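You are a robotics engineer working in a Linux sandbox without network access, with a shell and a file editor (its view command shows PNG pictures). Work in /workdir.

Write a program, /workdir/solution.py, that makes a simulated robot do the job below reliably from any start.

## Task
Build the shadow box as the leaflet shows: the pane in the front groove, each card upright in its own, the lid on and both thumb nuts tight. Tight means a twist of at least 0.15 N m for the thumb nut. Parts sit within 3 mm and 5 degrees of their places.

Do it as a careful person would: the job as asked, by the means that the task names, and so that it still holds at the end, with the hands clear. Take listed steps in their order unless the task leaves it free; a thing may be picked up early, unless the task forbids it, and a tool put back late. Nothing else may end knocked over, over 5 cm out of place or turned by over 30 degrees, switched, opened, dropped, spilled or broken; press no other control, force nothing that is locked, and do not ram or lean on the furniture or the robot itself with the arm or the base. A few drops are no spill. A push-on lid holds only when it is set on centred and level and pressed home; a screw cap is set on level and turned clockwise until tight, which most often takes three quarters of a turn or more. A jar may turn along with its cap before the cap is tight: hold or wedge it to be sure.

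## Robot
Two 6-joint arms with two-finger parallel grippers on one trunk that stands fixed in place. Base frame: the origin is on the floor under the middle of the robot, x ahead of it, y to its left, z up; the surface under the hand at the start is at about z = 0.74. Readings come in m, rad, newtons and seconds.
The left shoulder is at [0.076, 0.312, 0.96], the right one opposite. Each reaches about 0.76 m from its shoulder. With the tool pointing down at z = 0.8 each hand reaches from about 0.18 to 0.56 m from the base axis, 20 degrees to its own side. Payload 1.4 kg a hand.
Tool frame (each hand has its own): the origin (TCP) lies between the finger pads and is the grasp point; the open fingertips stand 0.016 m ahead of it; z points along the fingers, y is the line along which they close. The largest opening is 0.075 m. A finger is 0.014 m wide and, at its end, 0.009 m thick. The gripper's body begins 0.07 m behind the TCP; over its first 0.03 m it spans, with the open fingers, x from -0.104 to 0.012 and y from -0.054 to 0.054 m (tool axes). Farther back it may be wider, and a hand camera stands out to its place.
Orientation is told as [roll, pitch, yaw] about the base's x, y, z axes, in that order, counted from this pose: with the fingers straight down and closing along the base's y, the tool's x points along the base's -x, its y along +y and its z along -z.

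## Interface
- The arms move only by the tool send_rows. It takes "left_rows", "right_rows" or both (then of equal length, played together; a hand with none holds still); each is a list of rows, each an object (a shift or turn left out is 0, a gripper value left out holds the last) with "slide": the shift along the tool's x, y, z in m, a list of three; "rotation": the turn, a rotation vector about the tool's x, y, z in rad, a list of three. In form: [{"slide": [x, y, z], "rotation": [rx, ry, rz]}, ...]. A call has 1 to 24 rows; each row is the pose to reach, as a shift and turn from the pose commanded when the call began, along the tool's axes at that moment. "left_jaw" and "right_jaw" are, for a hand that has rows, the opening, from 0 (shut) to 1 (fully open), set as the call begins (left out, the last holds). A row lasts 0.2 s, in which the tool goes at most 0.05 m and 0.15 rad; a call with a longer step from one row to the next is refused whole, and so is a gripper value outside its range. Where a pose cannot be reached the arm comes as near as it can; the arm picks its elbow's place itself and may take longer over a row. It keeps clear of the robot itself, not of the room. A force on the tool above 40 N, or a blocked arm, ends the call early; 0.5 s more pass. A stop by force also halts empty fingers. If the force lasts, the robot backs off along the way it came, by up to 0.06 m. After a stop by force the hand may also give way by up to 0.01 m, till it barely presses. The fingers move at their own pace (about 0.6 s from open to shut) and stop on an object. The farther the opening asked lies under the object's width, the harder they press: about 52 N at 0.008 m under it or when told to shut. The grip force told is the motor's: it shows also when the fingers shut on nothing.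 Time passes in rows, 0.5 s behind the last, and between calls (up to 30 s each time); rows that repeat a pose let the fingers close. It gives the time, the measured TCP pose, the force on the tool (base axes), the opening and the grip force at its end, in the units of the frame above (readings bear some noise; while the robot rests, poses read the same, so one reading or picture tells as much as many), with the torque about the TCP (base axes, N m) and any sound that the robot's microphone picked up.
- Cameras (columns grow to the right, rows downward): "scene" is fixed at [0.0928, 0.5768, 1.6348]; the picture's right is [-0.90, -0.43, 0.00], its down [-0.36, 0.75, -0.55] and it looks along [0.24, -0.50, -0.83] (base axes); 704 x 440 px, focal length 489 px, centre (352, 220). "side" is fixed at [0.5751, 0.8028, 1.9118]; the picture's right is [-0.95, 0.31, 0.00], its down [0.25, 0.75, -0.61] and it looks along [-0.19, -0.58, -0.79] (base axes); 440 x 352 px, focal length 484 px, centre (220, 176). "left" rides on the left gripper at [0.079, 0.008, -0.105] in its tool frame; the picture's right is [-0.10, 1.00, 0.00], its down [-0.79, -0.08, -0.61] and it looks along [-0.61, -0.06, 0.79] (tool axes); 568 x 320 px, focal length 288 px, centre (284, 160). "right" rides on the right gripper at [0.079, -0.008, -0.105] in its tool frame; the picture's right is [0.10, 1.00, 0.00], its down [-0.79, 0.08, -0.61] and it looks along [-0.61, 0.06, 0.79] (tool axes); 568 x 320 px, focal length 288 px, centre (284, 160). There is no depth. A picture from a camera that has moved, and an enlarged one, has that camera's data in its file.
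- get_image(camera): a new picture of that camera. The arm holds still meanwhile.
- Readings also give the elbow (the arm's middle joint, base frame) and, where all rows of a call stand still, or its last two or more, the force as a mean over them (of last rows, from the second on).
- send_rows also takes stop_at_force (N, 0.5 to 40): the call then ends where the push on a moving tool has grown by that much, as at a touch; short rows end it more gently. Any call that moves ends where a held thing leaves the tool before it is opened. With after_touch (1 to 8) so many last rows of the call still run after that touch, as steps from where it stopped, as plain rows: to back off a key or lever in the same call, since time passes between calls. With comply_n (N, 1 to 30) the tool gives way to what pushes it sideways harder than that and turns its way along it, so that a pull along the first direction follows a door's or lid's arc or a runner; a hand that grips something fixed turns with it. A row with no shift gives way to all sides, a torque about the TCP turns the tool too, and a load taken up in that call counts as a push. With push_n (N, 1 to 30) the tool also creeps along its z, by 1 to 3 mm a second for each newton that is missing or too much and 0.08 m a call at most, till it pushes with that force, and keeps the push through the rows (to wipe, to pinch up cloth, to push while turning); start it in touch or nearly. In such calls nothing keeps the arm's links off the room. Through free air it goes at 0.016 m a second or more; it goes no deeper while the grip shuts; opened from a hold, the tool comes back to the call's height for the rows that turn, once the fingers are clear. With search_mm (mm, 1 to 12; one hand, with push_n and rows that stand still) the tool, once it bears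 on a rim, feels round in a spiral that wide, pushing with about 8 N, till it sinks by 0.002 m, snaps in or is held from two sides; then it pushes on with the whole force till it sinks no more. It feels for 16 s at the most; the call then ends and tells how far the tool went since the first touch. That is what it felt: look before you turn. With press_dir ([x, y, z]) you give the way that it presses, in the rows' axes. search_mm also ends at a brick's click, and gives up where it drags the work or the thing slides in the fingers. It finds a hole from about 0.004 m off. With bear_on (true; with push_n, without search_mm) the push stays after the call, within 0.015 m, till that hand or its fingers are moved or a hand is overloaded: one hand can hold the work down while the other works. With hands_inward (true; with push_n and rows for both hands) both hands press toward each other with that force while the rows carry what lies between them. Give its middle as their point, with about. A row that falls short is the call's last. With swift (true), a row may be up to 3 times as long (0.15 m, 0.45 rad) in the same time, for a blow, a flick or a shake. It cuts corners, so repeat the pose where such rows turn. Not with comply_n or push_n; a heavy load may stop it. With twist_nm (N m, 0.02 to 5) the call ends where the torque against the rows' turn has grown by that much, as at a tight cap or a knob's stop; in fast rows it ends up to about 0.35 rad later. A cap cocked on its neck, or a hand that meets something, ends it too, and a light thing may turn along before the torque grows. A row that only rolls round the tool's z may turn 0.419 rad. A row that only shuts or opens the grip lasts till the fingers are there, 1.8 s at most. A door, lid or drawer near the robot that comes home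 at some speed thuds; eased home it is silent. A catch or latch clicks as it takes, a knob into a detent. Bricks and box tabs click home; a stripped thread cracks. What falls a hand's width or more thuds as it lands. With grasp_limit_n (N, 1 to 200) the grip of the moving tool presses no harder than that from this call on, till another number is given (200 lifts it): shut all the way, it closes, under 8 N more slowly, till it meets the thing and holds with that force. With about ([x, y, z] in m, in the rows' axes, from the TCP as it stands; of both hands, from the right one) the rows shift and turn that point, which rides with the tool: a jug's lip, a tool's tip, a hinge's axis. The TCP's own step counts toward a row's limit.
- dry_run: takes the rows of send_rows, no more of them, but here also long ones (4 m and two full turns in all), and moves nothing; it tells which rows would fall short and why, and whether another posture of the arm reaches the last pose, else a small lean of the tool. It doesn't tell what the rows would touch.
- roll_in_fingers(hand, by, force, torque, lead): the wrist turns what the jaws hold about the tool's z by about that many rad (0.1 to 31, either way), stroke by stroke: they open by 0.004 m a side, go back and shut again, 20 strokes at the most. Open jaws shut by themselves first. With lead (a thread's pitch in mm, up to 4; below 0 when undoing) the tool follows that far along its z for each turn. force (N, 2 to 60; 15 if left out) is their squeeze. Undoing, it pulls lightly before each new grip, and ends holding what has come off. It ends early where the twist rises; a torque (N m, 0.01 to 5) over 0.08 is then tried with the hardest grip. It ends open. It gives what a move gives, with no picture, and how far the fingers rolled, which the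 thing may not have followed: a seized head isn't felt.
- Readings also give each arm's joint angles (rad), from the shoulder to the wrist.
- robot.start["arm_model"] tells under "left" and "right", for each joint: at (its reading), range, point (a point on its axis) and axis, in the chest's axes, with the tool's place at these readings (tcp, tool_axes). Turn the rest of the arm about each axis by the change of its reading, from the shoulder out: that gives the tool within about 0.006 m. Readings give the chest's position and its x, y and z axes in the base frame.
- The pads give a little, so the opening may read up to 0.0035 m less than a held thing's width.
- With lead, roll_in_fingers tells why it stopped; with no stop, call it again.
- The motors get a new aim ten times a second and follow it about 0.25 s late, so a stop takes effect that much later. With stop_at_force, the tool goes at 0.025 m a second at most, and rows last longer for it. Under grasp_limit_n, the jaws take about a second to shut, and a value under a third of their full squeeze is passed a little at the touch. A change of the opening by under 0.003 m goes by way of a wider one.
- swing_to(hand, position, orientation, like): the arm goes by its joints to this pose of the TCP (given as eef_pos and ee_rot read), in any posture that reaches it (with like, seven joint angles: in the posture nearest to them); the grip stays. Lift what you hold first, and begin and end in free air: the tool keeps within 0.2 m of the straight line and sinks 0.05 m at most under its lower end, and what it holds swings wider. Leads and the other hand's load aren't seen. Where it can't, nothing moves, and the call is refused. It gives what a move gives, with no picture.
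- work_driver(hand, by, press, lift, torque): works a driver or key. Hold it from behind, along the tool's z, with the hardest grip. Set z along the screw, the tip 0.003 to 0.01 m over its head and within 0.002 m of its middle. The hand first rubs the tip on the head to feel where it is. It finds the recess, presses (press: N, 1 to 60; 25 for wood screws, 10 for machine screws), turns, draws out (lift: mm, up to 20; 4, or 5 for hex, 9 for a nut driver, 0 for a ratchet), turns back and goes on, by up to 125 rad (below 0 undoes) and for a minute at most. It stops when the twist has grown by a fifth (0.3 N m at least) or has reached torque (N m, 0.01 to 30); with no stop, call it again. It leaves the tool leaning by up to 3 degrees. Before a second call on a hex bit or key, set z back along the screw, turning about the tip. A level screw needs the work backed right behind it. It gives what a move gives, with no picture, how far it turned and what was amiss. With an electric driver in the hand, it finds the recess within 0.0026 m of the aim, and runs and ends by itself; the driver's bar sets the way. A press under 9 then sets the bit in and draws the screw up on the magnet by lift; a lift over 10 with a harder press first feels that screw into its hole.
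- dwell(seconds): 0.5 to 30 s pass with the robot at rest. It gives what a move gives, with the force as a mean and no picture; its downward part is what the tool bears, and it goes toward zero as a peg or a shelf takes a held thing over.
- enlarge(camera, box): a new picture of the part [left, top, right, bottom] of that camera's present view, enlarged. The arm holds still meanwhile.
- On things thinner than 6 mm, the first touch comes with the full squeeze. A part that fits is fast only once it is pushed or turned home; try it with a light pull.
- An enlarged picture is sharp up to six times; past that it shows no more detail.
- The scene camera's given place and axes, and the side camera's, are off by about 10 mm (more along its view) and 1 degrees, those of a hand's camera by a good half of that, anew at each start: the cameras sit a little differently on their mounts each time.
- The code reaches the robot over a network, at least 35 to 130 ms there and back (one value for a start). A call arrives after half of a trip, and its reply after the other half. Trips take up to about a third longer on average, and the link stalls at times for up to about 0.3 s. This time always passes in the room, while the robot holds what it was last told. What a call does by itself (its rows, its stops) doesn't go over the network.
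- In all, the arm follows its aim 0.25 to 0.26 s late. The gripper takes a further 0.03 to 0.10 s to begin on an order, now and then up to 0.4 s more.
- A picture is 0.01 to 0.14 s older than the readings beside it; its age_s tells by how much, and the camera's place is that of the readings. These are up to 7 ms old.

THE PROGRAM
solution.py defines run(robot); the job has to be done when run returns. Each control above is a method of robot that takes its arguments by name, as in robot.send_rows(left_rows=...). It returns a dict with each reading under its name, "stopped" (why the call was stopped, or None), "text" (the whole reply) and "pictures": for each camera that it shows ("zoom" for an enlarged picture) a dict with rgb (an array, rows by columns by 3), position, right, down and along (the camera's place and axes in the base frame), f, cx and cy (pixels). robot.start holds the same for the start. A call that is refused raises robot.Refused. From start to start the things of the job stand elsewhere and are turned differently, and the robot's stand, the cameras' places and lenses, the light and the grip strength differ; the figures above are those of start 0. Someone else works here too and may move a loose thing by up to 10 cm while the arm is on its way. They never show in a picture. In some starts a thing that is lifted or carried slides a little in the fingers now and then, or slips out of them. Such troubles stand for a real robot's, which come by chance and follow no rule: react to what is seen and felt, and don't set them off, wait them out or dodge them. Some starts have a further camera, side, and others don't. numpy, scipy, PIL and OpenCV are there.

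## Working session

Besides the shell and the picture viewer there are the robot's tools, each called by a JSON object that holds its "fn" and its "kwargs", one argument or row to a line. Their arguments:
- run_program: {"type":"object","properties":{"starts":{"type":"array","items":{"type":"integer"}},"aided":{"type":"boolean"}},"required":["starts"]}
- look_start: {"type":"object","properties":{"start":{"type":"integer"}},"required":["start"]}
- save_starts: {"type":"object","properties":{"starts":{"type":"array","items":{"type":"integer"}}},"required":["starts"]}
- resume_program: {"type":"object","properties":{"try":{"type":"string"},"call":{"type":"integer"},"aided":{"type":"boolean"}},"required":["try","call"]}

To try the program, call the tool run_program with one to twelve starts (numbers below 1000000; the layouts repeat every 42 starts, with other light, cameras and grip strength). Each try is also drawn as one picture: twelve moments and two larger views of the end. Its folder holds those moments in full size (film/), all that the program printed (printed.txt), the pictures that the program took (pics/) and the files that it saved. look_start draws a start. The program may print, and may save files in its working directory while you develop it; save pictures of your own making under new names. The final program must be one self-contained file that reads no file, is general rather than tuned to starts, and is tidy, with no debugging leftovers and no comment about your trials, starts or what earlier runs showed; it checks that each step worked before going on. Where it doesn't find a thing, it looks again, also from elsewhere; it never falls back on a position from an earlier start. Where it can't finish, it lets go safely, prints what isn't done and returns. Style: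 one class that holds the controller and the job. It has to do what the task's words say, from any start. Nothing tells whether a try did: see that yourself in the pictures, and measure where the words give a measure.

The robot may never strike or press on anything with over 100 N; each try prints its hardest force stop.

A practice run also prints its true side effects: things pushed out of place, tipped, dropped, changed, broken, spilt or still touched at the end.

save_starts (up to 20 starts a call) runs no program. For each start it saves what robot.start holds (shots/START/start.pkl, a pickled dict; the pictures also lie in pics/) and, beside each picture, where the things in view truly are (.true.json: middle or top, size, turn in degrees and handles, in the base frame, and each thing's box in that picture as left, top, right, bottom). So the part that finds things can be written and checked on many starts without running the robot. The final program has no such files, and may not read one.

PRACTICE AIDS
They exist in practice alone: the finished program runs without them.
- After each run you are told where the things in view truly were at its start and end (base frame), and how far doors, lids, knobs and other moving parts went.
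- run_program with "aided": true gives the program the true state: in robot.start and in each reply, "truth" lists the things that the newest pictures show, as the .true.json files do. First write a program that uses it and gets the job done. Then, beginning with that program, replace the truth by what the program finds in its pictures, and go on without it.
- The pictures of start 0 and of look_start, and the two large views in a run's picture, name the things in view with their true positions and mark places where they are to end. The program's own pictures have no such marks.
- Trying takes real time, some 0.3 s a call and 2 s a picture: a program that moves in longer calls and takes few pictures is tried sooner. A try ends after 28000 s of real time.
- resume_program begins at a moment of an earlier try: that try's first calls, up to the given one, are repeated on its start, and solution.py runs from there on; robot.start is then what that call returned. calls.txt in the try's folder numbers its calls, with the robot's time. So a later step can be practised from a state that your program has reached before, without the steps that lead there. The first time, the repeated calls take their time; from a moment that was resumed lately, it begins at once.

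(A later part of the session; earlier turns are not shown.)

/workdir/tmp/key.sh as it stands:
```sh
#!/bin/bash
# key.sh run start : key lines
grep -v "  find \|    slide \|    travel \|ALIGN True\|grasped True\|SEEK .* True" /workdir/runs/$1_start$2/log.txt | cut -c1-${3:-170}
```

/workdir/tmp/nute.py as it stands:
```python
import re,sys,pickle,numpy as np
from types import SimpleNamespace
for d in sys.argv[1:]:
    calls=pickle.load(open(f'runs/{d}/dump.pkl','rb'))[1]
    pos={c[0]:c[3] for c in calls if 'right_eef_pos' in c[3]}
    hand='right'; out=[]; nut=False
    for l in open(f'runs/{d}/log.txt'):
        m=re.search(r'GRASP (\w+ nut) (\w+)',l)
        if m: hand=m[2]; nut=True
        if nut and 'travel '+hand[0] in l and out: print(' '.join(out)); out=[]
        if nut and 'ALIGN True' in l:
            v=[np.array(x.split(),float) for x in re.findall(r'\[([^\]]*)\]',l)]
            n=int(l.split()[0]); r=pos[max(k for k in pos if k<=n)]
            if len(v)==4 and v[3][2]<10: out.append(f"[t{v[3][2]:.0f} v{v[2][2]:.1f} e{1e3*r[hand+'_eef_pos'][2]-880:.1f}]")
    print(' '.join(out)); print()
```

{"fn": "run_program", "kwargs": {
  "starts": [463,464,466,468,470,473,474,476,477,479,481,482],
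  "aided": true
}}

```text
start 463: the program ran to its end; ended at 1150 s after 584 calls; force stops 0; side effects: none; picture: runs/054_start463/film.png
truly, at the start (base frame, m): box frame middle [0.434, -0.051, 0.808], turned 159.0 degrees; front pane middle [0.318, -0.272, 0.796], turned -94.0 degrees; snow card middle [0.44, 0.175, 0.796], turned -87.0 degrees; fir card middle [0.366, -0.276, 0.796], turned -94.0 degrees; village card middle [0.392, 0.173, 0.796], turned -87.0 degrees; hill card middle [0.414, -0.279, 0.796], turned -94.0 degrees; mountain card middle [0.488, 0.178, 0.796], turned -87.0 degrees; sky card middle [0.462, -0.282, 0.796], turned -94.0 degrees; backing card middle [0.536, 0.18, 0.796], turned -87.0 degrees; frame lid middle [0.236, 0.252, 0.753], turned -97.0 degrees; thumb nut middle [0.248, -0.152, 0.747], turned -2.0 degrees; thumb nut middle [0.252, -0.235, 0.747], turned 62.0 degrees; card holder middle [0.464, 0.177, 0.754], turned -87.0 degrees; card holder middle [0.39, -0.277, 0.754], turned -94.0 degrees; shadow box leaflet middle [0.699, -0.012, 0.873], turned -95.0 degrees
truly, at the end (base frame, m): box frame middle [0.298, -0.016, 0.808], turned -60.0 degrees; front pane middle [0.262, -0.036, 0.808], turned -60.0 degrees; snow card middle [0.272, -0.03, 0.808], turned -60.0 degrees; fir card middle [0.282, -0.024, 0.808], turned -60.0 degrees; village card middle [0.293, -0.018, 0.808], turned -60.0 degrees; hill card middle [0.304, -0.014, 0.808], turned -60.0 degrees; mountain card middle [0.314, -0.007, 0.808], turned -60.0 degrees; sky card middle [0.324, -0.001, 0.808], turned -60.0 degrees; backing card middle [0.335, 0.005, 0.808], turned -60.0 degrees; frame lid middle [0.299, -0.016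, 0.872], turned 120.0 degrees; thumb nut middle [0.338, -0.085, 0.874], turned 11.0 degrees; thumb nut middle [0.258, 0.054, 0.874], turned -49.0 degrees; card holder middle [0.464, 0.177, 0.754], turned -87.0 degrees
truly, parts that move: red mailer right inner wall turns from 90 (shut) to 0 (open) degrees: -0 at the start, -0 to -0 on the way, -0 at the end

start 464: the program ran to its end; ended at 1150 s after 585 calls; force stops 0; side effects: none; picture: runs/054_start464/film.png
truly, at the start (base frame, m): box frame middle [0.364, -0.155, 0.808], turned 22.0 degrees; front pane middle [0.457, -0.336, 0.796], turned -81.0 degrees; snow card middle [0.504, 0.058, 0.796], turned -79.0 degrees; fir card middle [0.505, -0.328, 0.796], turned -81.0 degrees; village card middle [0.457, 0.049, 0.796], turned -79.0 degrees; hill card middle [0.552, -0.321, 0.796], turned -81.0 degrees; mountain card middle [0.552, 0.067, 0.796], turned -79.0 degrees; sky card middle [0.6, -0.314, 0.796], turned -81.0 degrees; backing card middle [0.599, 0.075, 0.796], turned -79.0 degrees; frame lid middle [0.34, 0.058, 0.753], turned -100.0 degrees; thumb nut middle [0.336, -0.347, 0.747], turned 162.0 degrees; thumb nut middle [0.358, -0.438, 0.747], turned 98.0 degrees; ribbon reel middle [0.385, 0.405, 0.749], turned -80.0 degrees; red mailer right inner wall middle [0.393, 0.535, 0.741], turned to -0.0 degrees (shut 90.0, open 0.0); red mailer right wall top middle [0.393, 0.565, 0.741], turned to -0.0 degrees (shut 90.0, open 0.0); red mailer right front ear middle [0.315, 0.604, 0.741], turned to -0.0 degrees (shut 90.0, open 0.0)
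truly, at the end (base frame, m): box frame middle [0.363, -0.165, 0.808], turned 75.0 degrees; front pane middle [0.404, -0.175, 0.808], turned 75.0 degrees; snow card middle [0.392, -0.171, 0.808], turned -105.0 degrees; fir card middle [0.381, -0.169, 0.808], turned 75.0 degrees; village card middle [0.369, -0.166, 0.808], turned -105.0 degrees; hill card middle [0.357, -0.163, 0.808], turned 75.0 degrees; mountain card middle [0.346, -0.16, 0.808], turned -105.0 degrees; sky card middle [0.335, -0.157, 0.808], turned 75.0 degrees; backing card middle [0.322, -0.154, 0.808], turned -105.0 degrees; frame lid middle [0.363, -0.164, 0.872], turned -105.0 degrees; thumb nut middle [0.343, -0.242, 0.874], turned -153.0 degrees; thumb nut middle [0.384, -0.087, 0.874], turned 165.0 degrees; card holder middle [0.525, 0.062, 0.754], turned -80.0 degrees
truly, parts that move: red mailer right inner wall turns from 90 (shut) to 0 (open) degrees: -0 at the start, -0 to -0 on the way, -0 at the end; red mailer right wall top turns from 90 (shut) to 0 (open) degrees: -0 at the start, -0 to -0 on the way, -0 at the end; red mailer right front ear turns from 90 (shut) to 0 (open) degrees: -0 at the start, -0 to -0 on the way, -0 at the end

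start 466: the program ran to its end; ended at 1209 s after 669 calls; force stops 0; side effects: none; picture: runs/054_start466/film.png
truly, at the start (base frame, m): box frame middle [0.442, -0.026, 0.808], turned 91.0 degrees; front pane middle [0.47, -0.285, 0.796], turned -78.0 degrees; snow card middle [0.548, 0.203, 0.796], turned -97.0 degrees; fir card middle [0.517, -0.275, 0.796], turned -78.0 degrees; village card middle [0.5, 0.209, 0.796], turned -97.0 degrees; hill card middle [0.564, -0.265, 0.796], turned -78.0 degrees; mountain card middle [0.595, 0.197, 0.796], turned -97.0 degrees; sky card middle [0.611, -0.256, 0.796], turned -78.0 degrees; backing card middle [0.643, 0.191, 0.796], turned -97.0 degrees; frame lid middle [0.359, 0.229, 0.753], turned -97.0 degrees; thumb nut middle [0.283, -0.085, 0.747], turned 65.0 degrees; thumb nut middle [0.291, -0.163, 0.747], turned 71.0 degrees; ribbon reel middle [0.385, 0.555, 0.749], turned -80.0 degrees; red mailer right inner wall middle [0.393, 0.685, 0.741], turned to -0.0 degrees (shut 90.0, open 0.0); card holder middle [0.54, -0.27, 0.754], turned -78.0 degrees; red mailer right wall top middle [0.393, 0.715, 0.741], turned to -0.0 degrees (shut 90.0, open 0.0)
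truly, at the end (base frame, m): box frame middle [0.445, -0.025, 0.808], turned 92.0 degrees; front pane middle [0.487, -0.024, 0.808], turned 92.0 degrees; snow card middle [0.475, -0.025, 0.808], turned -88.0 degrees; fir card middle [0.463, -0.025, 0.808], turned 92.0 degrees; village card middle [0.451, -0.025, 0.808], turned -88.0 degrees; hill card middle [0.439, -0.025, 0.808], turned 92.0 degrees; mountain card middle [0.427, -0.027, 0.808], turned -88.0 degrees; sky card middle [0.415, -0.027, 0.808], turned 92.0 degrees; backing card middle [0.403, -0.027, 0.808], turned -88.0 degrees; frame lid middle [0.446, -0.025, 0.872], turned -87.0 degrees; thumb nut middle [0.448, -0.105, 0.874], turned -59.0 degrees; thumb nut middle [0.442, 0.055, 0.874], turned -76.0 degrees; card holder middle [0.528, 0.21, 0.754], turned -72.0 degrees; ribbon reel middle [0.385, 0.555, 0.749], turned -80.0 degrees
truly, parts that move: red mailer right inner wall turns from 90 (shut) to 0 (open) degrees: -0 at the start, -0 to -0 on the way, -0 at the end; red mailer right wall top turns from 90 (shut) to 0 (open) degrees: -0 at the start, -0 to -0 on the way, -0 at the end

start 468: the program ran to its end; ended at 1167 s after 595 calls; force stops 0; side effects: none; picture: runs/054_start468/film.png
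truly, at the start (base frame, m): box frame middle [0.373, -0.029, 0.808], turned -172.0 degrees; front pane middle [0.402, -0.25, 0.796], turned -82.0 degrees; snow card middle [0.521, 0.164, 0.796], turned -55.0 degrees; fir card middle [0.449, -0.243, 0.796], turned -82.0 degrees; village card middle [0.482, 0.136, 0.796], turned -55.0 degrees; hill card middle [0.497, -0.236, 0.796], turned -82.0 degrees; mountain card middle [0.561, 0.191, 0.796], turned -55.0 degrees; sky card middle [0.544, -0.23, 0.796], turned -82.0 degrees; backing card middle [0.6, 0.219, 0.796], turned -55.0 degrees; frame lid middle [0.318, 0.153, 0.753], turned -93.0 degrees; thumb nut middle [0.284, -0.17, 0.747], turned 110.0 degrees; thumb nut middle [0.338, -0.199, 0.747], turned 77.0 degrees; ribbon reel middle [0.335, 0.505, 0.749], turned -80.0 degrees; red mailer right inner wall middle [0.343, 0.635, 0.741], turned to -0.0 degrees (shut 90.0, open 0.0); red mailer right wall top middle [0.343, 0.665, 0.741], turned to -0.0 degrees (shut 90.0, open 0.0); red mailer right front ear middle [0.265, 0.705, 0.741], turned to -0.0 degrees (shut 90.0, open 0.0)
truly, at the end (base frame, m): box frame middle [0.375, -0.046, 0.808], turned 150.0 degrees; front pane middle [0.396, -0.01, 0.808], turned 150.0 degrees; snow card middle [0.39, -0.02, 0.808], turned -30.0 degrees; fir card middle [0.383, -0.03, 0.808], turned 150.0 degrees; village card middle [0.377, -0.041, 0.808], turned -30.0 degrees; hill card middle [0.372, -0.052, 0.808], turned 150.0 degrees; mountain card middle [0.366, -0.062, 0.808], turned -30.0 degrees; sky card middle [0.36, -0.073, 0.808], turned -30.0 degrees; backing card middle [0.354, -0.084, 0.808], turned -30.0 degrees; frame lid middle [0.374, -0.047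, 0.872], turned -30.0 degrees; thumb nut middle [0.444, -0.086, 0.874], turned 126.0 degrees; thumb nut middle [0.305, -0.007, 0.874], turned 16.0 degrees; card holder middle [0.541, 0.177, 0.754], turned -55.0 degrees; ribbon reel middle [0.335, 0.505, 0.749], turned -80.0 degrees
truly, parts that move: red mailer right inner wall turns from 90 (shut) to 0 (open) degrees: -0 at the start, -0 to -0 on the way, -0 at the end; red mailer right wall top turns from 90 (shut) to 0 (open) degrees: -0 at the start, -0 to -0 on the way, -0 at the end; red mailer right front ear turns from 90 (shut) to 0 (open) degrees: -0 at the start, -0 to -0 on the way, -0 at the end

start 470: the program ran to its end; ended at 1165 s after 601 calls; force stops 0; side effects: none; picture: runs/054_start470/film.png
truly, at the start (base frame, m): box frame middle [0.464, -0.136, 0.808], turned 59.0 degrees; front pane middle [0.393, -0.437, 0.796], turned -79.0 degrees; snow card middle [0.442, 0.081, 0.796], turned -77.0 degrees; fir card middle [0.44, -0.429, 0.796], turned -79.0 degrees; village card middle [0.395, 0.07, 0.796], turned -77.0 degrees; hill card middle [0.488, -0.42, 0.796], turned -79.0 degrees; mountain card middle [0.489, 0.092, 0.796], turned -77.0 degrees; sky card middle [0.535, -0.411, 0.796], turned -79.0 degrees; backing card middle [0.535, 0.103, 0.796], turned -77.0 degrees; frame lid middle [0.275, 0.093, 0.753], turned -86.0 degrees; thumb nut middle [0.238, -0.314, 0.747], turned 65.0 degrees; thumb nut middle [0.409, -0.297, 0.747], turned -137.0 degrees; ribbon reel middle [0.335, 0.405, 0.749], turned -80.0 degrees; red mailer right inner wall middle [0.343, 0.535, 0.741], turned to -0.0 degrees (shut 90.0, open 0.0); red mailer right wall top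 middle [0.343, 0.565, 0.741], turned to -0.0 degrees (shut 90.0, open 0.0); red mailer right outer wall middle [0.343, 0.596, 0.741], turned to -0.0 degrees (shut 90.0, open 0.0)
truly, at the end (base frame, m): box frame middle [0.4, -0.116, 0.808], turned 91.0 degrees; front pane middle [0.441, -0.116, 0.808], turned 91.0 degrees; snow card middle [0.43, -0.116, 0.808], turned -89.0 degrees; fir card middle [0.418, -0.116, 0.808], turned 91.0 degrees; village card middle [0.405, -0.116, 0.808], turned -89.0 degrees; hill card middle [0.393, -0.116, 0.808], turned 91.0 degrees; mountain card middle [0.382, -0.117, 0.808], turned -89.0 degrees; sky card middle [0.37, -0.116, 0.808], turned 91.0 degrees; backing card middle [0.358, -0.117, 0.808], turned -89.0 degrees; frame lid middle [0.399, -0.116, 0.872], turned 91.0 degrees; thumb nut middle [0.398, -0.036, 0.874], turned 56.0 degrees; thumb nut middle [0.401, -0.196, 0.874], turned -77.0 degrees; ribbon reel middle [0.335, 0.405, 0.749], turned -80.0 degrees; card holder middle [0.462, 0.086, 0.754], turned -77.0 degrees; red mailer right inner wall middle [0.343, 0.535, 0.741], turned to -0.0 degrees (shut 90.0, open 0.0)
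truly, parts that move: red mailer right inner wall turns from 90 (shut) to 0 (open) degrees: -0 at the start, -0 to -0 on the way, -0 at the end; red mailer right wall top turns from 90 (shut) to 0 (open) degrees: -0 at the start, -0 to -0 on the way, -0 at the end; red mailer right outer wall turns from 90 (shut) to 0 (open) degrees: -0 at the start, -0 to -0 on the way, -0 at the end

start 473: the program ran to its end; ended at 636 s after 365 calls; force stops 1, the hardest at 41 N; side effects: none; picture: runs/054_start473/film.png
truly, at the start (base frame, m): box frame middle [0.472, 0.048, 0.808], turned 174.0 degrees; front pane middle [0.395, -0.215, 0.796], turned -64.0 degrees; snow card middle [0.482, 0.246, 0.796], turned -94.0 degrees; fir card middle [0.439, -0.195, 0.796], turned -64.0 degrees; village card middle [0.434, 0.249, 0.796], turned -94.0 degrees; hill card middle [0.482, -0.174, 0.796], turned -64.0 degrees; mountain card middle [0.53, 0.243, 0.796], turned -94.0 degrees; sky card middle [0.525, -0.153, 0.796], turned -64.0 degrees; backing card middle [0.578, 0.239, 0.796], turned -94.0 degrees; frame lid middle [0.285, 0.159, 0.753], turned -83.0 degrees; thumb nut middle [0.311, -0.069, 0.747], turned -23.0 degrees; thumb nut middle [0.246, -0.256, 0.747], turned 83.0 degrees; ribbon reel middle [0.335, 0.555, 0.749], turned -80.0 degrees; red mailer right inner wall middle [0.343, 0.685, 0.741], turned to -0.0 degrees (shut 90.0, open 0.0); card holder middle [0.46, -0.184, 0.754], turned -64.0 degrees; red mailer right wall top middle [0.343, 0.715, 0.741], turned to -0.0 degrees (shut 90.0, open 0.0)
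truly, at the end (base frame, m): box frame middle [0.437, 0.008, 0.808], turned -91.0 degrees; front pane middle [0.395, 0.009, 0.808], turned 89.0 degrees; snow card middle [0.406, 0.008, 0.808], turned -91.0 degrees; fir card middle [0.419, 0.008, 0.808], turned -91.0 degrees; village card middle [0.431, 0.008, 0.808], turned -91.0 degrees; hill card middle [0.443, 0.008, 0.808], turned 89.0 degrees; mountain card middle [0.455, 0.008, 0.808], turned -91.0 degrees; sky card middle [0.466, 0.008, 0.808], turned 89.0 degrees; backing card middle [0.479, 0.007, 0.808], turned -91.0 degrees; frame lid middle [0.262, 0.095, 0.753], turned -83.0 degrees; thumb nut middle [0.311, -0.069, 0.747], turned -23.0 degrees; card holder middle [0.47, 0.247, 0.754], turned -80.0 degrees; ribbon reel middle [0.335, 0.555, 0.749], turned -80.0 degrees
truly, parts that move: red mailer right inner wall turns from 90 (shut) to 0 (open) degrees: -0 at the start, -0 to -0 on the way, -0 at the end; red mailer right wall top turns from 90 (shut) to 0 (open) degrees: -0 at the start, -0 to -0 on the way, -0 at the end
Stopped: the lid does not go into its place. Not done: lid, first nut, second nut.

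start 474: the program ran to its end; ended at 1207 s after 604 calls; force stops 0; side effects: none; picture: runs/054_start474/film.png
truly, at the start (base frame, m): box frame middle [0.318, -0.064, 0.808], turned -8.0 degrees; front pane middle [0.317, -0.261, 0.796], turned -92.0 degrees; snow card middle [0.406, 0.118, 0.796], turned -115.0 degrees; fir card middle [0.365, -0.262, 0.796], turned -92.0 degrees; village card middle [0.362, 0.138, 0.796], turned -115.0 degrees; hill card middle [0.413, -0.264, 0.796], turned -92.0 degrees; mountain card middle [0.449, 0.098, 0.796], turned -115.0 degrees; sky card middle [0.461, -0.265, 0.796], turned -92.0 degrees; backing card middle [0.493, 0.078, 0.796], turned -115.0 degrees; frame lid middle [0.239, 0.22, 0.753], turned -91.0 degrees; thumb nut middle [0.255, -0.252, 0.747], turned 119.0 degrees; card holder middle [0.428, 0.108, 0.754], turned -115.0 degrees; card holder middle [0.389, -0.263, 0.754], turned -92.0 degrees; shadow box leaflet middle [0.701, -0.132, 0.873], turned -96.0 degrees
truly, at the end (base frame, m): box frame middle [0.331, -0.066, 0.808], turned -32.0 degrees; front pane middle [0.308, -0.101, 0.808], turned 148.0 degrees; snow card middle [0.316, -0.092, 0.808], turned 148.0 degrees; fir card middle [0.321, -0.081, 0.808], turned -32.0 degrees; village card middle [0.327, -0.07, 0.808], turned 148.0 degrees; hill card middle [0.334, -0.061, 0.808], turned -32.0 degrees; mountain card middle [0.341, -0.05, 0.808], turned -32.0 degrees; sky card middle [0.346, -0.04, 0.808], turned -32.0 degrees; backing card middle [0.352, -0.029, 0.808], turned -32.0 degrees; frame lid middle [0.331, -0.067, 0.872], turned -32.0 degrees; thumb nut middle [0.399, -0.108, 0.874], turned 5.0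 degrees; thumb nut middle [0.263, -0.023, 0.874], turned 180.0 degrees; card holder middle [0.427, 0.109, 0.754], turned -115.0 degrees; ribbon reel middle [0.285, 0.555, 0.749], turned -80.0 degrees; card holder middle [0.389, -0.263, 0.754], turned -92.0 degrees

start 476: the program ran to its end; ended at 1199 s after 595 calls; force stops 0; side effects: none; picture: runs/054_start476/film.png
truly, at the start (base frame, m): box frame middle [0.307, -0.12, 0.808], turned -174.0 degrees; front pane middle [0.326, -0.321, 0.796], turned -75.0 degrees; snow card middle [0.401, 0.145, 0.796], turned -64.0 degrees; fir card middle [0.372, -0.309, 0.796], turned -75.0 degrees; village card middle [0.358, 0.125, 0.796], turned -64.0 degrees; hill card middle [0.418, -0.297, 0.796], turned -75.0 degrees; mountain card middle [0.444, 0.166, 0.796], turned -64.0 degrees; sky card middle [0.465, -0.285, 0.796], turned -75.0 degrees; backing card middle [0.488, 0.187, 0.796], turned -64.0 degrees; frame lid middle [0.239, 0.156, 0.753], turned -88.0 degrees; thumb nut middle [0.24, -0.353, 0.747], turned 78.0 degrees; card holder middle [0.395, -0.303, 0.754], turned -75.0 degrees; card holder middle [0.423, 0.156, 0.754], turned -64.0 degrees; shadow box leaflet middle [0.696, -0.175, 0.873], turned -95.0 degrees
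truly, at the end (base frame, m): box frame middle [0.363, -0.064, 0.808], turned 149.0 degrees; front pane middle [0.385, -0.028, 0.808], turned -31.0 degrees; snow card middle [0.378, -0.038, 0.808], turned -31.0 degrees; fir card middle [0.372, -0.049, 0.808], turned -31.0 degrees; village card middle [0.366, -0.059, 0.808], turned -31.0 degrees; hill card middle [0.36, -0.07, 0.808], turned -31.0 degrees; mountain card middle [0.354, -0.08, 0.808], turned -31.0 degrees; sky card middle [0.347, -0.089, 0.808], turned 149.0 degrees; backing card middle [0.341, -0.1, 0.808], turned -31.0 degrees; frame lid middle [0.363, -0.065, 0.872], turned -31.0 degrees; thumb nut middle [0.294, -0.023, 0.874], turned -62.0 degrees; thumb nut middle [0.431, -0.105, 0.874], turned -39.0 degrees; card holder middle [0.423, 0.156, 0.754], turned -65.0 degrees; ribbon reel middle [0.285, 0.455, 0.749], turned -80.0 degrees
truly, parts that move: red mailer right inner wall turns from 90 (shut) to 0 (open) degrees: -0 at the start, -0 to -0 on the way, -0 at the end

start 477: the program ran to its end; ended at 1251 s after 603 calls; force stops 0; side effects: none; picture: runs/054_start477/film.png
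truly, at the start (base frame, m): box frame middle [0.441, -0.037, 0.808], turned -5.0 degrees; front pane middle [0.484, -0.225, 0.796], turned -118.0 degrees; snow card middle [0.49, 0.177, 0.796], turned -83.0 degrees; fir card middle [0.526, -0.247, 0.796], turned -118.0 degrees; village card middle [0.442, 0.171, 0.796], turned -83.0 degrees; hill card middle [0.569, -0.27, 0.796], turned -118.0 degrees; mountain card middle [0.538, 0.183, 0.796], turned -83.0 degrees; sky card middle [0.611, -0.292, 0.796], turned -118.0 degrees; backing card middle [0.585, 0.189, 0.796], turned -83.0 degrees; frame lid middle [0.338, 0.205, 0.753], turned -93.0 degrees; thumb nut middle [0.292, -0.17, 0.747], turned 74.0 degrees; thumb nut middle [0.37, -0.315, 0.747], turned -38.0 degrees; card holder middle [0.514, 0.18, 0.754], turned -83.0 degrees; ribbon reel middle [0.385, 0.505, 0.749], turned -80.0 degrees; card holder middle [0.548, -0.259, 0.754], turned -118.0 degrees
truly, at the end (base frame, m): box frame middle [0.345, -0.063, 0.808], turned -15.0 degrees; front pane middle [0.334, -0.104, 0.808], turned 165.0 degrees; snow card middle [0.338, -0.092, 0.808], turned -15.0 degrees; fir card middle [0.34, -0.081, 0.808], turned 165.0 degrees; village card middle [0.344, -0.069, 0.808], turned -15.0 degrees; hill card middle [0.347, -0.058, 0.808], turned 165.0 degrees; mountain card middle [0.351, -0.046, 0.808], turned -15.0 degrees; sky card middle [0.353, -0.034, 0.808], turned 165.0 degrees; backing card middle [0.356, -0.023, 0.808], turned -15.0 degrees; frame lid middle [0.344, -0.062, 0.872], turned 165.0 degrees; thumb nut middle [0.268, -0.043, 0.874], turned 73.0 degrees; thumb nut middle [0.423, -0.083, 0.874], turned 41.0 degrees; card holder middle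 [0.513, 0.18, 0.754], turned -82.0 degrees; ribbon reel middle [0.385, 0.505, 0.749], turned -80.0 degrees

start 479: the program ran to its end; ended at 1713 s after 1023 calls; force stops 0; side effects: none; picture: runs/054_start479/film.png
truly, at the start (base frame, m): box frame middle [0.315, -0.081, 0.808], turned -15.0 degrees; front pane middle [0.397, -0.25, 0.796], turned -97.0 degrees; snow card middle [0.458, 0.183, 0.796], turned -112.0 degrees; fir card middle [0.444, -0.256, 0.796], turned -97.0 degrees; village card middle [0.413, 0.201, 0.796], turned -112.0 degrees; hill card middle [0.492, -0.262, 0.796], turned -97.0 degrees; mountain card middle [0.502, 0.165, 0.796], turned -112.0 degrees; sky card middle [0.54, -0.268, 0.796], turned -97.0 degrees; backing card middle [0.547, 0.147, 0.796], turned -112.0 degrees; frame lid middle [0.259, 0.195, 0.753], turned -66.0 degrees; thumb nut middle [0.26, -0.188, 0.747], turned -169.0 degrees; thumb nut middle [0.23, -0.326, 0.747], turned 127.0 degrees; ribbon reel middle [0.285, 0.505, 0.749], turned -80.0 degrees; red mailer right inner wall middle [0.293, 0.635, 0.741], turned to -0.0 degrees (shut 90.0, open 0.0); card holder middle [0.468, -0.259, 0.754], turned -97.0 degrees; red mailer right wall top middle [0.293, 0.665, 0.741], turned to -0.0 degrees (shut 90.0, open 0.0)
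truly, at the end (base frame, m): box frame middle [0.331, -0.083, 0.808], turned -31.0 degrees; front pane middle [0.309, -0.119, 0.808], turned 149.0 degrees; snow card middle [0.314, -0.108, 0.808], turned 149.0 degrees; fir card middle [0.321, -0.098, 0.808], turned -31.0 degrees; village card middle [0.327, -0.087, 0.808], turned 149.0 degrees; hill card middle [0.333, -0.077, 0.808], turned -31.0 degrees; mountain card middle [0.34, -0.068, 0.808], turned -31.0 degrees; sky card middle [0.346, -0.057, 0.808], turned 149.0 degrees; backing card middle [0.353, -0.047, 0.808], turned 149.0 degrees; frame lid middle [0.331, -0.084, 0.872], turned -31.0 degrees; thumb nut middle [0.399, -0.124, 0.874], turned -63.0 degrees; thumb nut middle [0.262, -0.041, 0.874], turned -8.0 degrees; card holder middle [0.468, -0.259, 0.754], turned -97.0 degrees; card holder middle [0.48, 0.174, 0.754], turned -112.0 degrees; ribbon reel middle [0.285, 0.505, 0.749], turned -80.0 degrees
truly, parts that move: red mailer right inner wall turns from 90 (shut) to 0 (open) degrees: -0 at the start, -0 to -0 on the way, -0 at the end; red mailer right wall top turns from 90 (shut) to 0 (open) degrees: -0 at the start, -0 to -0 on the way, -0 at the end
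Stopped: the second nut was not found again. Not done: second nut.

start 481: the program ran to its end; ended at 1097 s after 575 calls; force stops 0; side effects: none; picture: runs/054_start481/film.png
truly, at the start (base frame, m): box frame middle [0.326, -0.064, 0.808], turned 90.0 degrees; front pane middle [0.443, -0.244, 0.796], turned -99.0 degrees; snow card middle [0.503, 0.139, 0.796], turned -97.0 degrees; fir card middle [0.491, -0.251, 0.796], turned -99.0 degrees; village card middle [0.455, 0.145, 0.796], turned -97.0 degrees; hill card middle [0.538, -0.259, 0.796], turned -99.0 degrees; mountain card middle [0.55, 0.133, 0.796], turned -97.0 degrees; sky card middle [0.585, -0.267, 0.796], turned -99.0 degrees; backing card middle [0.598, 0.128, 0.796], turned -97.0 degrees; frame lid middle [0.32, 0.207, 0.753], turned -95.0 degrees; thumb nut middle [0.349, -0.209, 0.747], turned 47.0 degrees; thumb nut middle [0.329, -0.299, 0.747], turned 85.0 degrees; ribbon reel middle [0.335, 0.505, 0.749], turned -80.0 degrees; red mailer right inner wall middle [0.343, 0.635, 0.741], turned to -0.0 degrees (shut 90.0, open 0.0); red mailer right wall top middle [0.343, 0.665, 0.741], turned to -0.0 degrees (shut 90.0, open 0.0); card holder middle [0.514, -0.255, 0.754], turned -99.0 degrees
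truly, at the end (base frame, m): box frame middle [0.326, -0.064, 0.808], turned 89.0 degrees; front pane middle [0.368, -0.065, 0.808], turned -91.0 degrees; snow card middle [0.356, -0.066, 0.808], turned -91.0 degrees; fir card middle [0.344, -0.065, 0.808], turned -91.0 degrees; village card middle [0.332, -0.066, 0.808], turned -91.0 degrees; hill card middle [0.32, -0.064, 0.808], turned -91.0 degrees; mountain card middle [0.308, -0.064, 0.808], turned -91.0 degrees; sky card middle [0.296, -0.065, 0.808], turned -91.0 degrees; backing card middle [0.284, -0.064, 0.808], turned -91.0 degrees; frame lid middle [0.326, -0.065, 0.872], turned -92.0 degrees; thumb nut middle [0.324, -0.144, 0.874], turned 9.0 degrees; thumb nut middle [0.328, 0.015, 0.874], turned 170.0 degrees; card holder middle [0.497, 0.138, 0.754], turned -94.0 degrees; ribbon reel middle [0.335, 0.505, 0.749], turned -80.0 degrees; card holder middle [0.506, -0.258, 0.754], turned -108.0 degrees
truly, parts that move: red mailer right inner wall turns from 90 (shut) to 0 (open) degrees: -0 at the start, -0 to -0 on the way, -0 at the end; red mailer right wall top turns from 90 (shut) to 0 (open) degrees: -0 at the start, -0 to -0 on the way, -0 at the end

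start 482: the program ran to its end; ended at 1147 s after 588 calls; force stops 0; side effects: none; picture: runs/054_start482/film.png
truly, at the start (base frame, m): box frame middle [0.425, -0.199, 0.808], turned -167.0 degrees; front pane middle [0.494, -0.405, 0.796], turned -85.0 degrees; snow card middle [0.504, 0.094, 0.796], turned -63.0 degrees; fir card middle [0.542, -0.401, 0.796], turned -85.0 degrees; village card middle [0.461, 0.073, 0.796], turned -63.0 degrees; hill card middle [0.59, -0.397, 0.796], turned -85.0 degrees; mountain card middle [0.546, 0.116, 0.796], turned -63.0 degrees; sky card middle [0.638, -0.393, 0.796], turned -85.0 degrees; backing card middle [0.589, 0.138, 0.796], turned -63.0 degrees; frame lid middle [0.321, 0.097, 0.753], turned -91.0 degrees; thumb nut middle [0.394, -0.355, 0.747], turned 111.0 degrees; thumb nut middle [0.356, -0.424, 0.747], turned 116.0 degrees; ribbon reel middle [0.385, 0.405, 0.749], turned -80.0 degrees; red mailer right inner wall middle [0.393, 0.535, 0.741], turned to -0.0 degrees (shut 90.0, open 0.0); red mailer right wall top middle [0.393, 0.565, 0.741], turned to -0.0 degrees (shut 90.0, open 0.0); red mailer right front ear middle [0.315, 0.604, 0.741], turned to -0.0 degrees (shut 90.0, open 0.0)
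truly, at the end (base frame, m): box frame middle [0.367, -0.131, 0.808], turned 88.0 degrees; front pane middle [0.409, -0.132, 0.808], turned 88.0 degrees; snow card middle [0.397, -0.132, 0.808], turned -92.0 degrees; fir card middle [0.385, -0.132, 0.808], turned 88.0 degrees; village card middle [0.373, -0.131, 0.808], turned -92.0 degrees; hill card middle [0.361, -0.13, 0.808], turned 88.0 degrees; mountain card middle [0.349, -0.13, 0.808], turned -92.0 degrees; sky card middle [0.337, -0.13, 0.808], turned 88.0 degrees; backing card middle [0.325, -0.128, 0.808], turned -92.0 degrees; frame lid middle [0.366, -0.131, 0.872], turned -92.0 degrees; thumb nut middle [0.365, -0.211, 0.874], turned 109.0 degrees; thumb nut middle [0.37, -0.051, 0.874], turned -167.0 degrees; ribbon reel middle [0.385, 0.405, 0.749], turned -80.0 degrees; card holder middle [0.524, 0.104, 0.754], turned -62.0 degrees
truly, parts that move: red mailer right inner wall turns from 90 (shut) to 0 (open) degrees: -0 at the start, -0 to -0 on the way, -0 at the end; red mailer right wall top turns from 90 (shut) to 0 (open) degrees: -0 at the start, -0 to -0 on the way, -0 at the end; red mailer right front ear turns from 90 (shut) to 0 (open) degrees: -0 at the start, -0 to -0 on the way, -0 at the end
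```

```bash
cd /workdir; sed -n '/before lid/,$p' runs/054_start473/log.txt | cut -c1-190 | head -110
```

```text
342   596s ==  before lid real 1518s cpu 247s
342   596s GRASP lid left [0 3 26] tilt -10
343   601s     travel r [0.386 -0.215 1.246] left [-0.2 -6.1 0.1] room 0.54 free 77 w 75.0
344   604s     travel l [0.284 0.162 0.824] left [-4.9 2.2 0.7] room 0.78 free 30 w 43.6
345   604s   find lid [345] share 0.15 n 38 [-1.0 7.0 -2.0][-0.8 -0.1 0.5] 0.1s
345   604s   find lid [345] share 0.54 n 137 [-17.4 6.7 -2.2][-0.6 0.6 -0.2] 0.2s
346   606s     slide l [-9.4 -15.8 -32.4] left [-1.1 1.2 0.5][-0.1 -0.8 -0.1] F [1.0 -0.4 -0.3] w 43.6
347   608s     slide l [1.0 1.4 -24.3] left [-1.2 1.2 0.7][-0.3 -0.6 -0.1] F [-0.3 -0.2 1.2] w 43.6
350   612s     slide l [0.0 0.0 55.0] left [-0.8 -1.7 -0.8][-0.1 0.1 0.1] F [0.4 -0.1 -2.1] w 44.3
350   612s   grasped False w 44.3
350   612s GRASP lid left [0 3 26] tilt -10
351   613s     travel l [0.279 0.144 0.822] left [-0.2 -0.0 -0.0] room 0.79 free 30 w 44.3
352   613s   find lid [352] share 0.01 n 3 [0.5 -1.7 -1.0][-0.2 -0.4 -0.4] 0.1s
352   613s   find lid [352] share 0.63 n 149 [-43.5 22.5 0.1][-0.1 -0.2 0.4] 0.3s
352   613s   grasped False w 44.3
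352   613s GRASP lid left [0 0 26] tilt -0
353   616s     travel l [0.265 0.098 0.823] left [-2.1 -0.7 -0.1] room 0.81 free 21 w 44.3
354   616s   find lid [354] share 0.53 n 163 [0.4 0.3 0.1][0.4 0.3 0.3] 0.1s
355   618s     slide l [-2.2 -0.2 -31.0] left [0.0 0.2 1.3][0.6 0.1 -0.2] F [-2.0 1.2 1.3] w 44.3
356   619s     slide l [-0.1 0.2 -25.3] left [-0.4 0.3 0.6][0.3 -0.1 0.1] F [-0.8 -0.5 1.3] w 44.3
357   621s   grasped True w 14.9
358   623s     slide l [0.0 0.0 130.0] left [1.7 -1.4 -2.6][0.0 -0.0 0.2] F [0.5 0.6 -1.8] w 14.9
358   623s TRAVEL FAILED l [0.445 0.012 0.922] left [178.0 -87.3 26.4] room -0.20 free 39 w 14.9
358   623s TRAVEL FAILED l [0.445 0.012 0.922] left [178.0 -87.3 26.4] room -0.20 free 39 w 14.9
358   623s TRAVEL FAILED l [0.445 0.012 0.922] left [178.0 -87.3 26.4] room -0.20 free 39 w 14.9
358   623s TRAVEL FAILED l [0.445 0.012 0.922] left [178.0 -87.3 26.4] room -0.20 free 39 w 14.9
358   623s TRAVEL FAILED l [0.445 0.012 0.922] left [178.0 -87.3 26.4] room -0.20 free 39 w 14.9
358   623s TRAVEL FAILED l [0.445 0.012 0.922] left [178.0 -87.3 26.4] room -0.20 free 39 w 14.9
358   623s EXC Traceback (most recent call last):
  File "solution.py", line 1980, in carry_out
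    try: return super().carry_out(name)
                ~~~~~~~~~~~~~~~~~^^^^^^
  File "solution.py", line 1853, in carry_out
    return step(name)
  File "solution.py", line 1685, in put_lid_on
    hand, seat = self.set_down(name, self.lower_lid)
                 ~~~~~~~~~~~~~^^^^^^^^^^^^^^^^^^^^^^
  File "solution.py", line 1629, in set_down
    raise Stuck(f'the {name} does not go into its place')
<run_path>.Stuck: the lid does not go into its place

359   624s     travel r [0.386 -0.215 1.246] left [-0.0 -2.5 -1.4] room 0.54 free 77 w 75.0
360   626s     slide l [0.0 0.0 100.0] left [-1.5 -1.7 -0.9][-0.1 0.1 -0.2] F [-0.7 0.8 -1.8] w 14.9
361   628s     travel l [0.265 0.097 0.803] left [0.3 0.9 0.0] room 0.89 free 22 w 14.9
362   630s     slide l [0.3 0.9 -35.0] left [0.7 1.5 0.8][-0.1 0.1 -0.1] F [-0.3 1.3 0.4] w 14.9
364   633s     slide l [0.0 0.0 60.0] left [0.4 -1.4 -1.9][0.1 -0.1 0.1] F [-0.2 0.4 -1.2] w 43.9
365   636s     travel l [0.332 0.234 1.023] left [0.2 1.1 1.4] room 0.54 free 100 w 74.9
365   636s DONE ['backing', 'sky', 'mountain', 'hill', 'village', 'fir', 'snow', 'pane']
365   636s end real 1545s cpu 250s
```

```bash
cd /workdir; tmp/key.sh 054 479 160 | sed -n '/before second nut/,$p' | grep -v "regrip\|  roll\|File\|\^\|swing_to" | head -60; python tmp/nute.py 054_start479;  tmp/key.sh 054 479 160 | sed -n '/before second nut/,$p' | grep "regrip\|  roll" | head -12
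```

```text
528  1020s ==  before second nut real 2042s cpu 374s
528  1020s GRASP second nut right [1 -2 19] tilt 10
534  1033s   ! send_rows | stopped in row 8 (right hand): the held thing left the tool; the commanded pose is now the measured one
534  1033s SLIPPED ['second nut']
534  1033s ==  slipped real 2048s cpu 374s
535  1033s [{'name': 'thumb nut', 'centre': [0.399, -0.125, 0.874], 'size': [0.026, 0.026, 0.014], 'yaw': -64.0, 'tilt': 0, 'foot_top_z': [0.867, 0.881]}, {'nam
537  1036s HUNT second nut
540  1039s ==  before second nut real 2054s cpu 376s
540  1039s GRASP second nut right [-0 -0 20] tilt -0
563  1092s   ! send_rows | the right tool went since the first touch: [-0.0012, 0.0009, 0.0002]
661  1198s   ! send_rows | the right tool went since the first touch: [-0.0007, 0.0031, -0.008] stopped in row 6 (right hand): it sank and bears again, or is he
761  1307s   ! send_rows | the right tool went since the first touch: [-0.001, 0.0003, 0.0002]
988  1658s HUNT second nut
991  1665s   SEEK second nut False
997  1670s   SEEK second nut False
1003  1676s   SEEK second nut False
1009  1684s   SEEK second nut False
1015  1696s   SEEK second nut False
1021  1706s   SEEK second nut False
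1021  1706s EXC Traceback (most recent call last):
    return step(name)
    raise Slipped(hand, name)
<run_path>.Slipped: the second nut slipped out of the right hand

During handling of the above exception, another exception occurred:

Traceback (most recent call last):
<run_path>.Stuck: the second nut was not found again

1023  1713s DONE ['backing', 'sky', 'mountain', 'hill', 'village', 'fir', 'snow', 'pane', 'lid', 'first nut']
1023  1713s end real 2789s cpu 563s
[t6 v6.5 e10.4]
[t9 v4.7 e17.7] [t9 v4.5 e17.8] [t9 v4.9 e17.8] [t9 v4.9 e17.6] [t9 v5.2 e18.1] [t9 v4.9 e17.9]
[t9 v4.4 e17.6] [t1 v-3.6 e9.4] [t9 v4.4 e18.1] [t9 v4.3 e17.5] [t9 v4.2 e17.3] [t9 v4.2 e17.8] [t9 v4.1 e17.6] [t9 v4.2 e17.7]
[t9 v4.5 e15.5] [t9 v4.4 e15.0] [t9 v4.6 e15.0] [t9 v4.2 e14.9] [t9 v4.4 e15.1] [t9 v4.5 e15.0] [t9 v4.4 e14.4] [t9 v4.8 e15.0]
[t9 v4.7 e16.9]


865  1412s   regrip [0.1 0.4 0.2][-0.1 -0.0 0.0] w 22.8 true [-0.5 0.0 0.0] yaw -22.0 tilt 180 box [0.331, -0.084] -31.0
866  1416s   roll 2.49 False w 22.8 F [1.2 1.4 1.1] T [0.01 0.00 -0.02]
874  1428s   regrip [0.5 -0.1 -0.4][0.2 -0.1 -0.1] w 22.9 true [0.4 -0.5 0.0] yaw -129.0 tilt 180 box [0.331, -0.084] -31.0
875  1433s   roll 2.49 False w 22.9 F [2.3 2.1 -0.6] T [0.00 0.03 0.04]
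881  1443s   regrip [-0.4 0.2 0.4][-0.2 -0.1 0.1] w 23.0 true [0.0 0.9 0.0] yaw 70.0 tilt 180 box [0.331, -0.084] -31.0
882  1448s   roll 2.49 False w 23.0 F [1.9 1.5 -0.8] T [0.06 0.00 0.05]
886  1456s   regrip [-0.2 -0.2 0.1][-0.1 0.1 0.2] w 22.7 true [0.0 0.9 0.0] yaw -64.0 tilt 180 box [0.331, -0.084] -31.0
887  1461s   roll 2.49 False w 22.7 F [1.8 2.0 0.1] T [0.04 0.01 0.05]
899  1477s   regrip [-0.8 0.5 -0.8][0.4 -0.3 -0.4] w 23.0 true [0.0 0.9 0.0] yaw 166.0 tilt 180 box [0.331, -0.084] -31.0
900  1482s   roll 2.50 False w 23.0 F [0.1 -0.5 0.5] T [0.05 0.01 0.03]
905  1490s   regrip [0.4 0.5 0.6][0.1 0.2 0.1] w 22.8 true [-0.5 0.0 0.0] yaw 27.0 tilt 180 box [0.331, -0.083] -31.0
906  1495s   roll 2.49 False w 22.8 F [1.6 1.5 -0.8] T [-0.02 -0.02 0.06]
```

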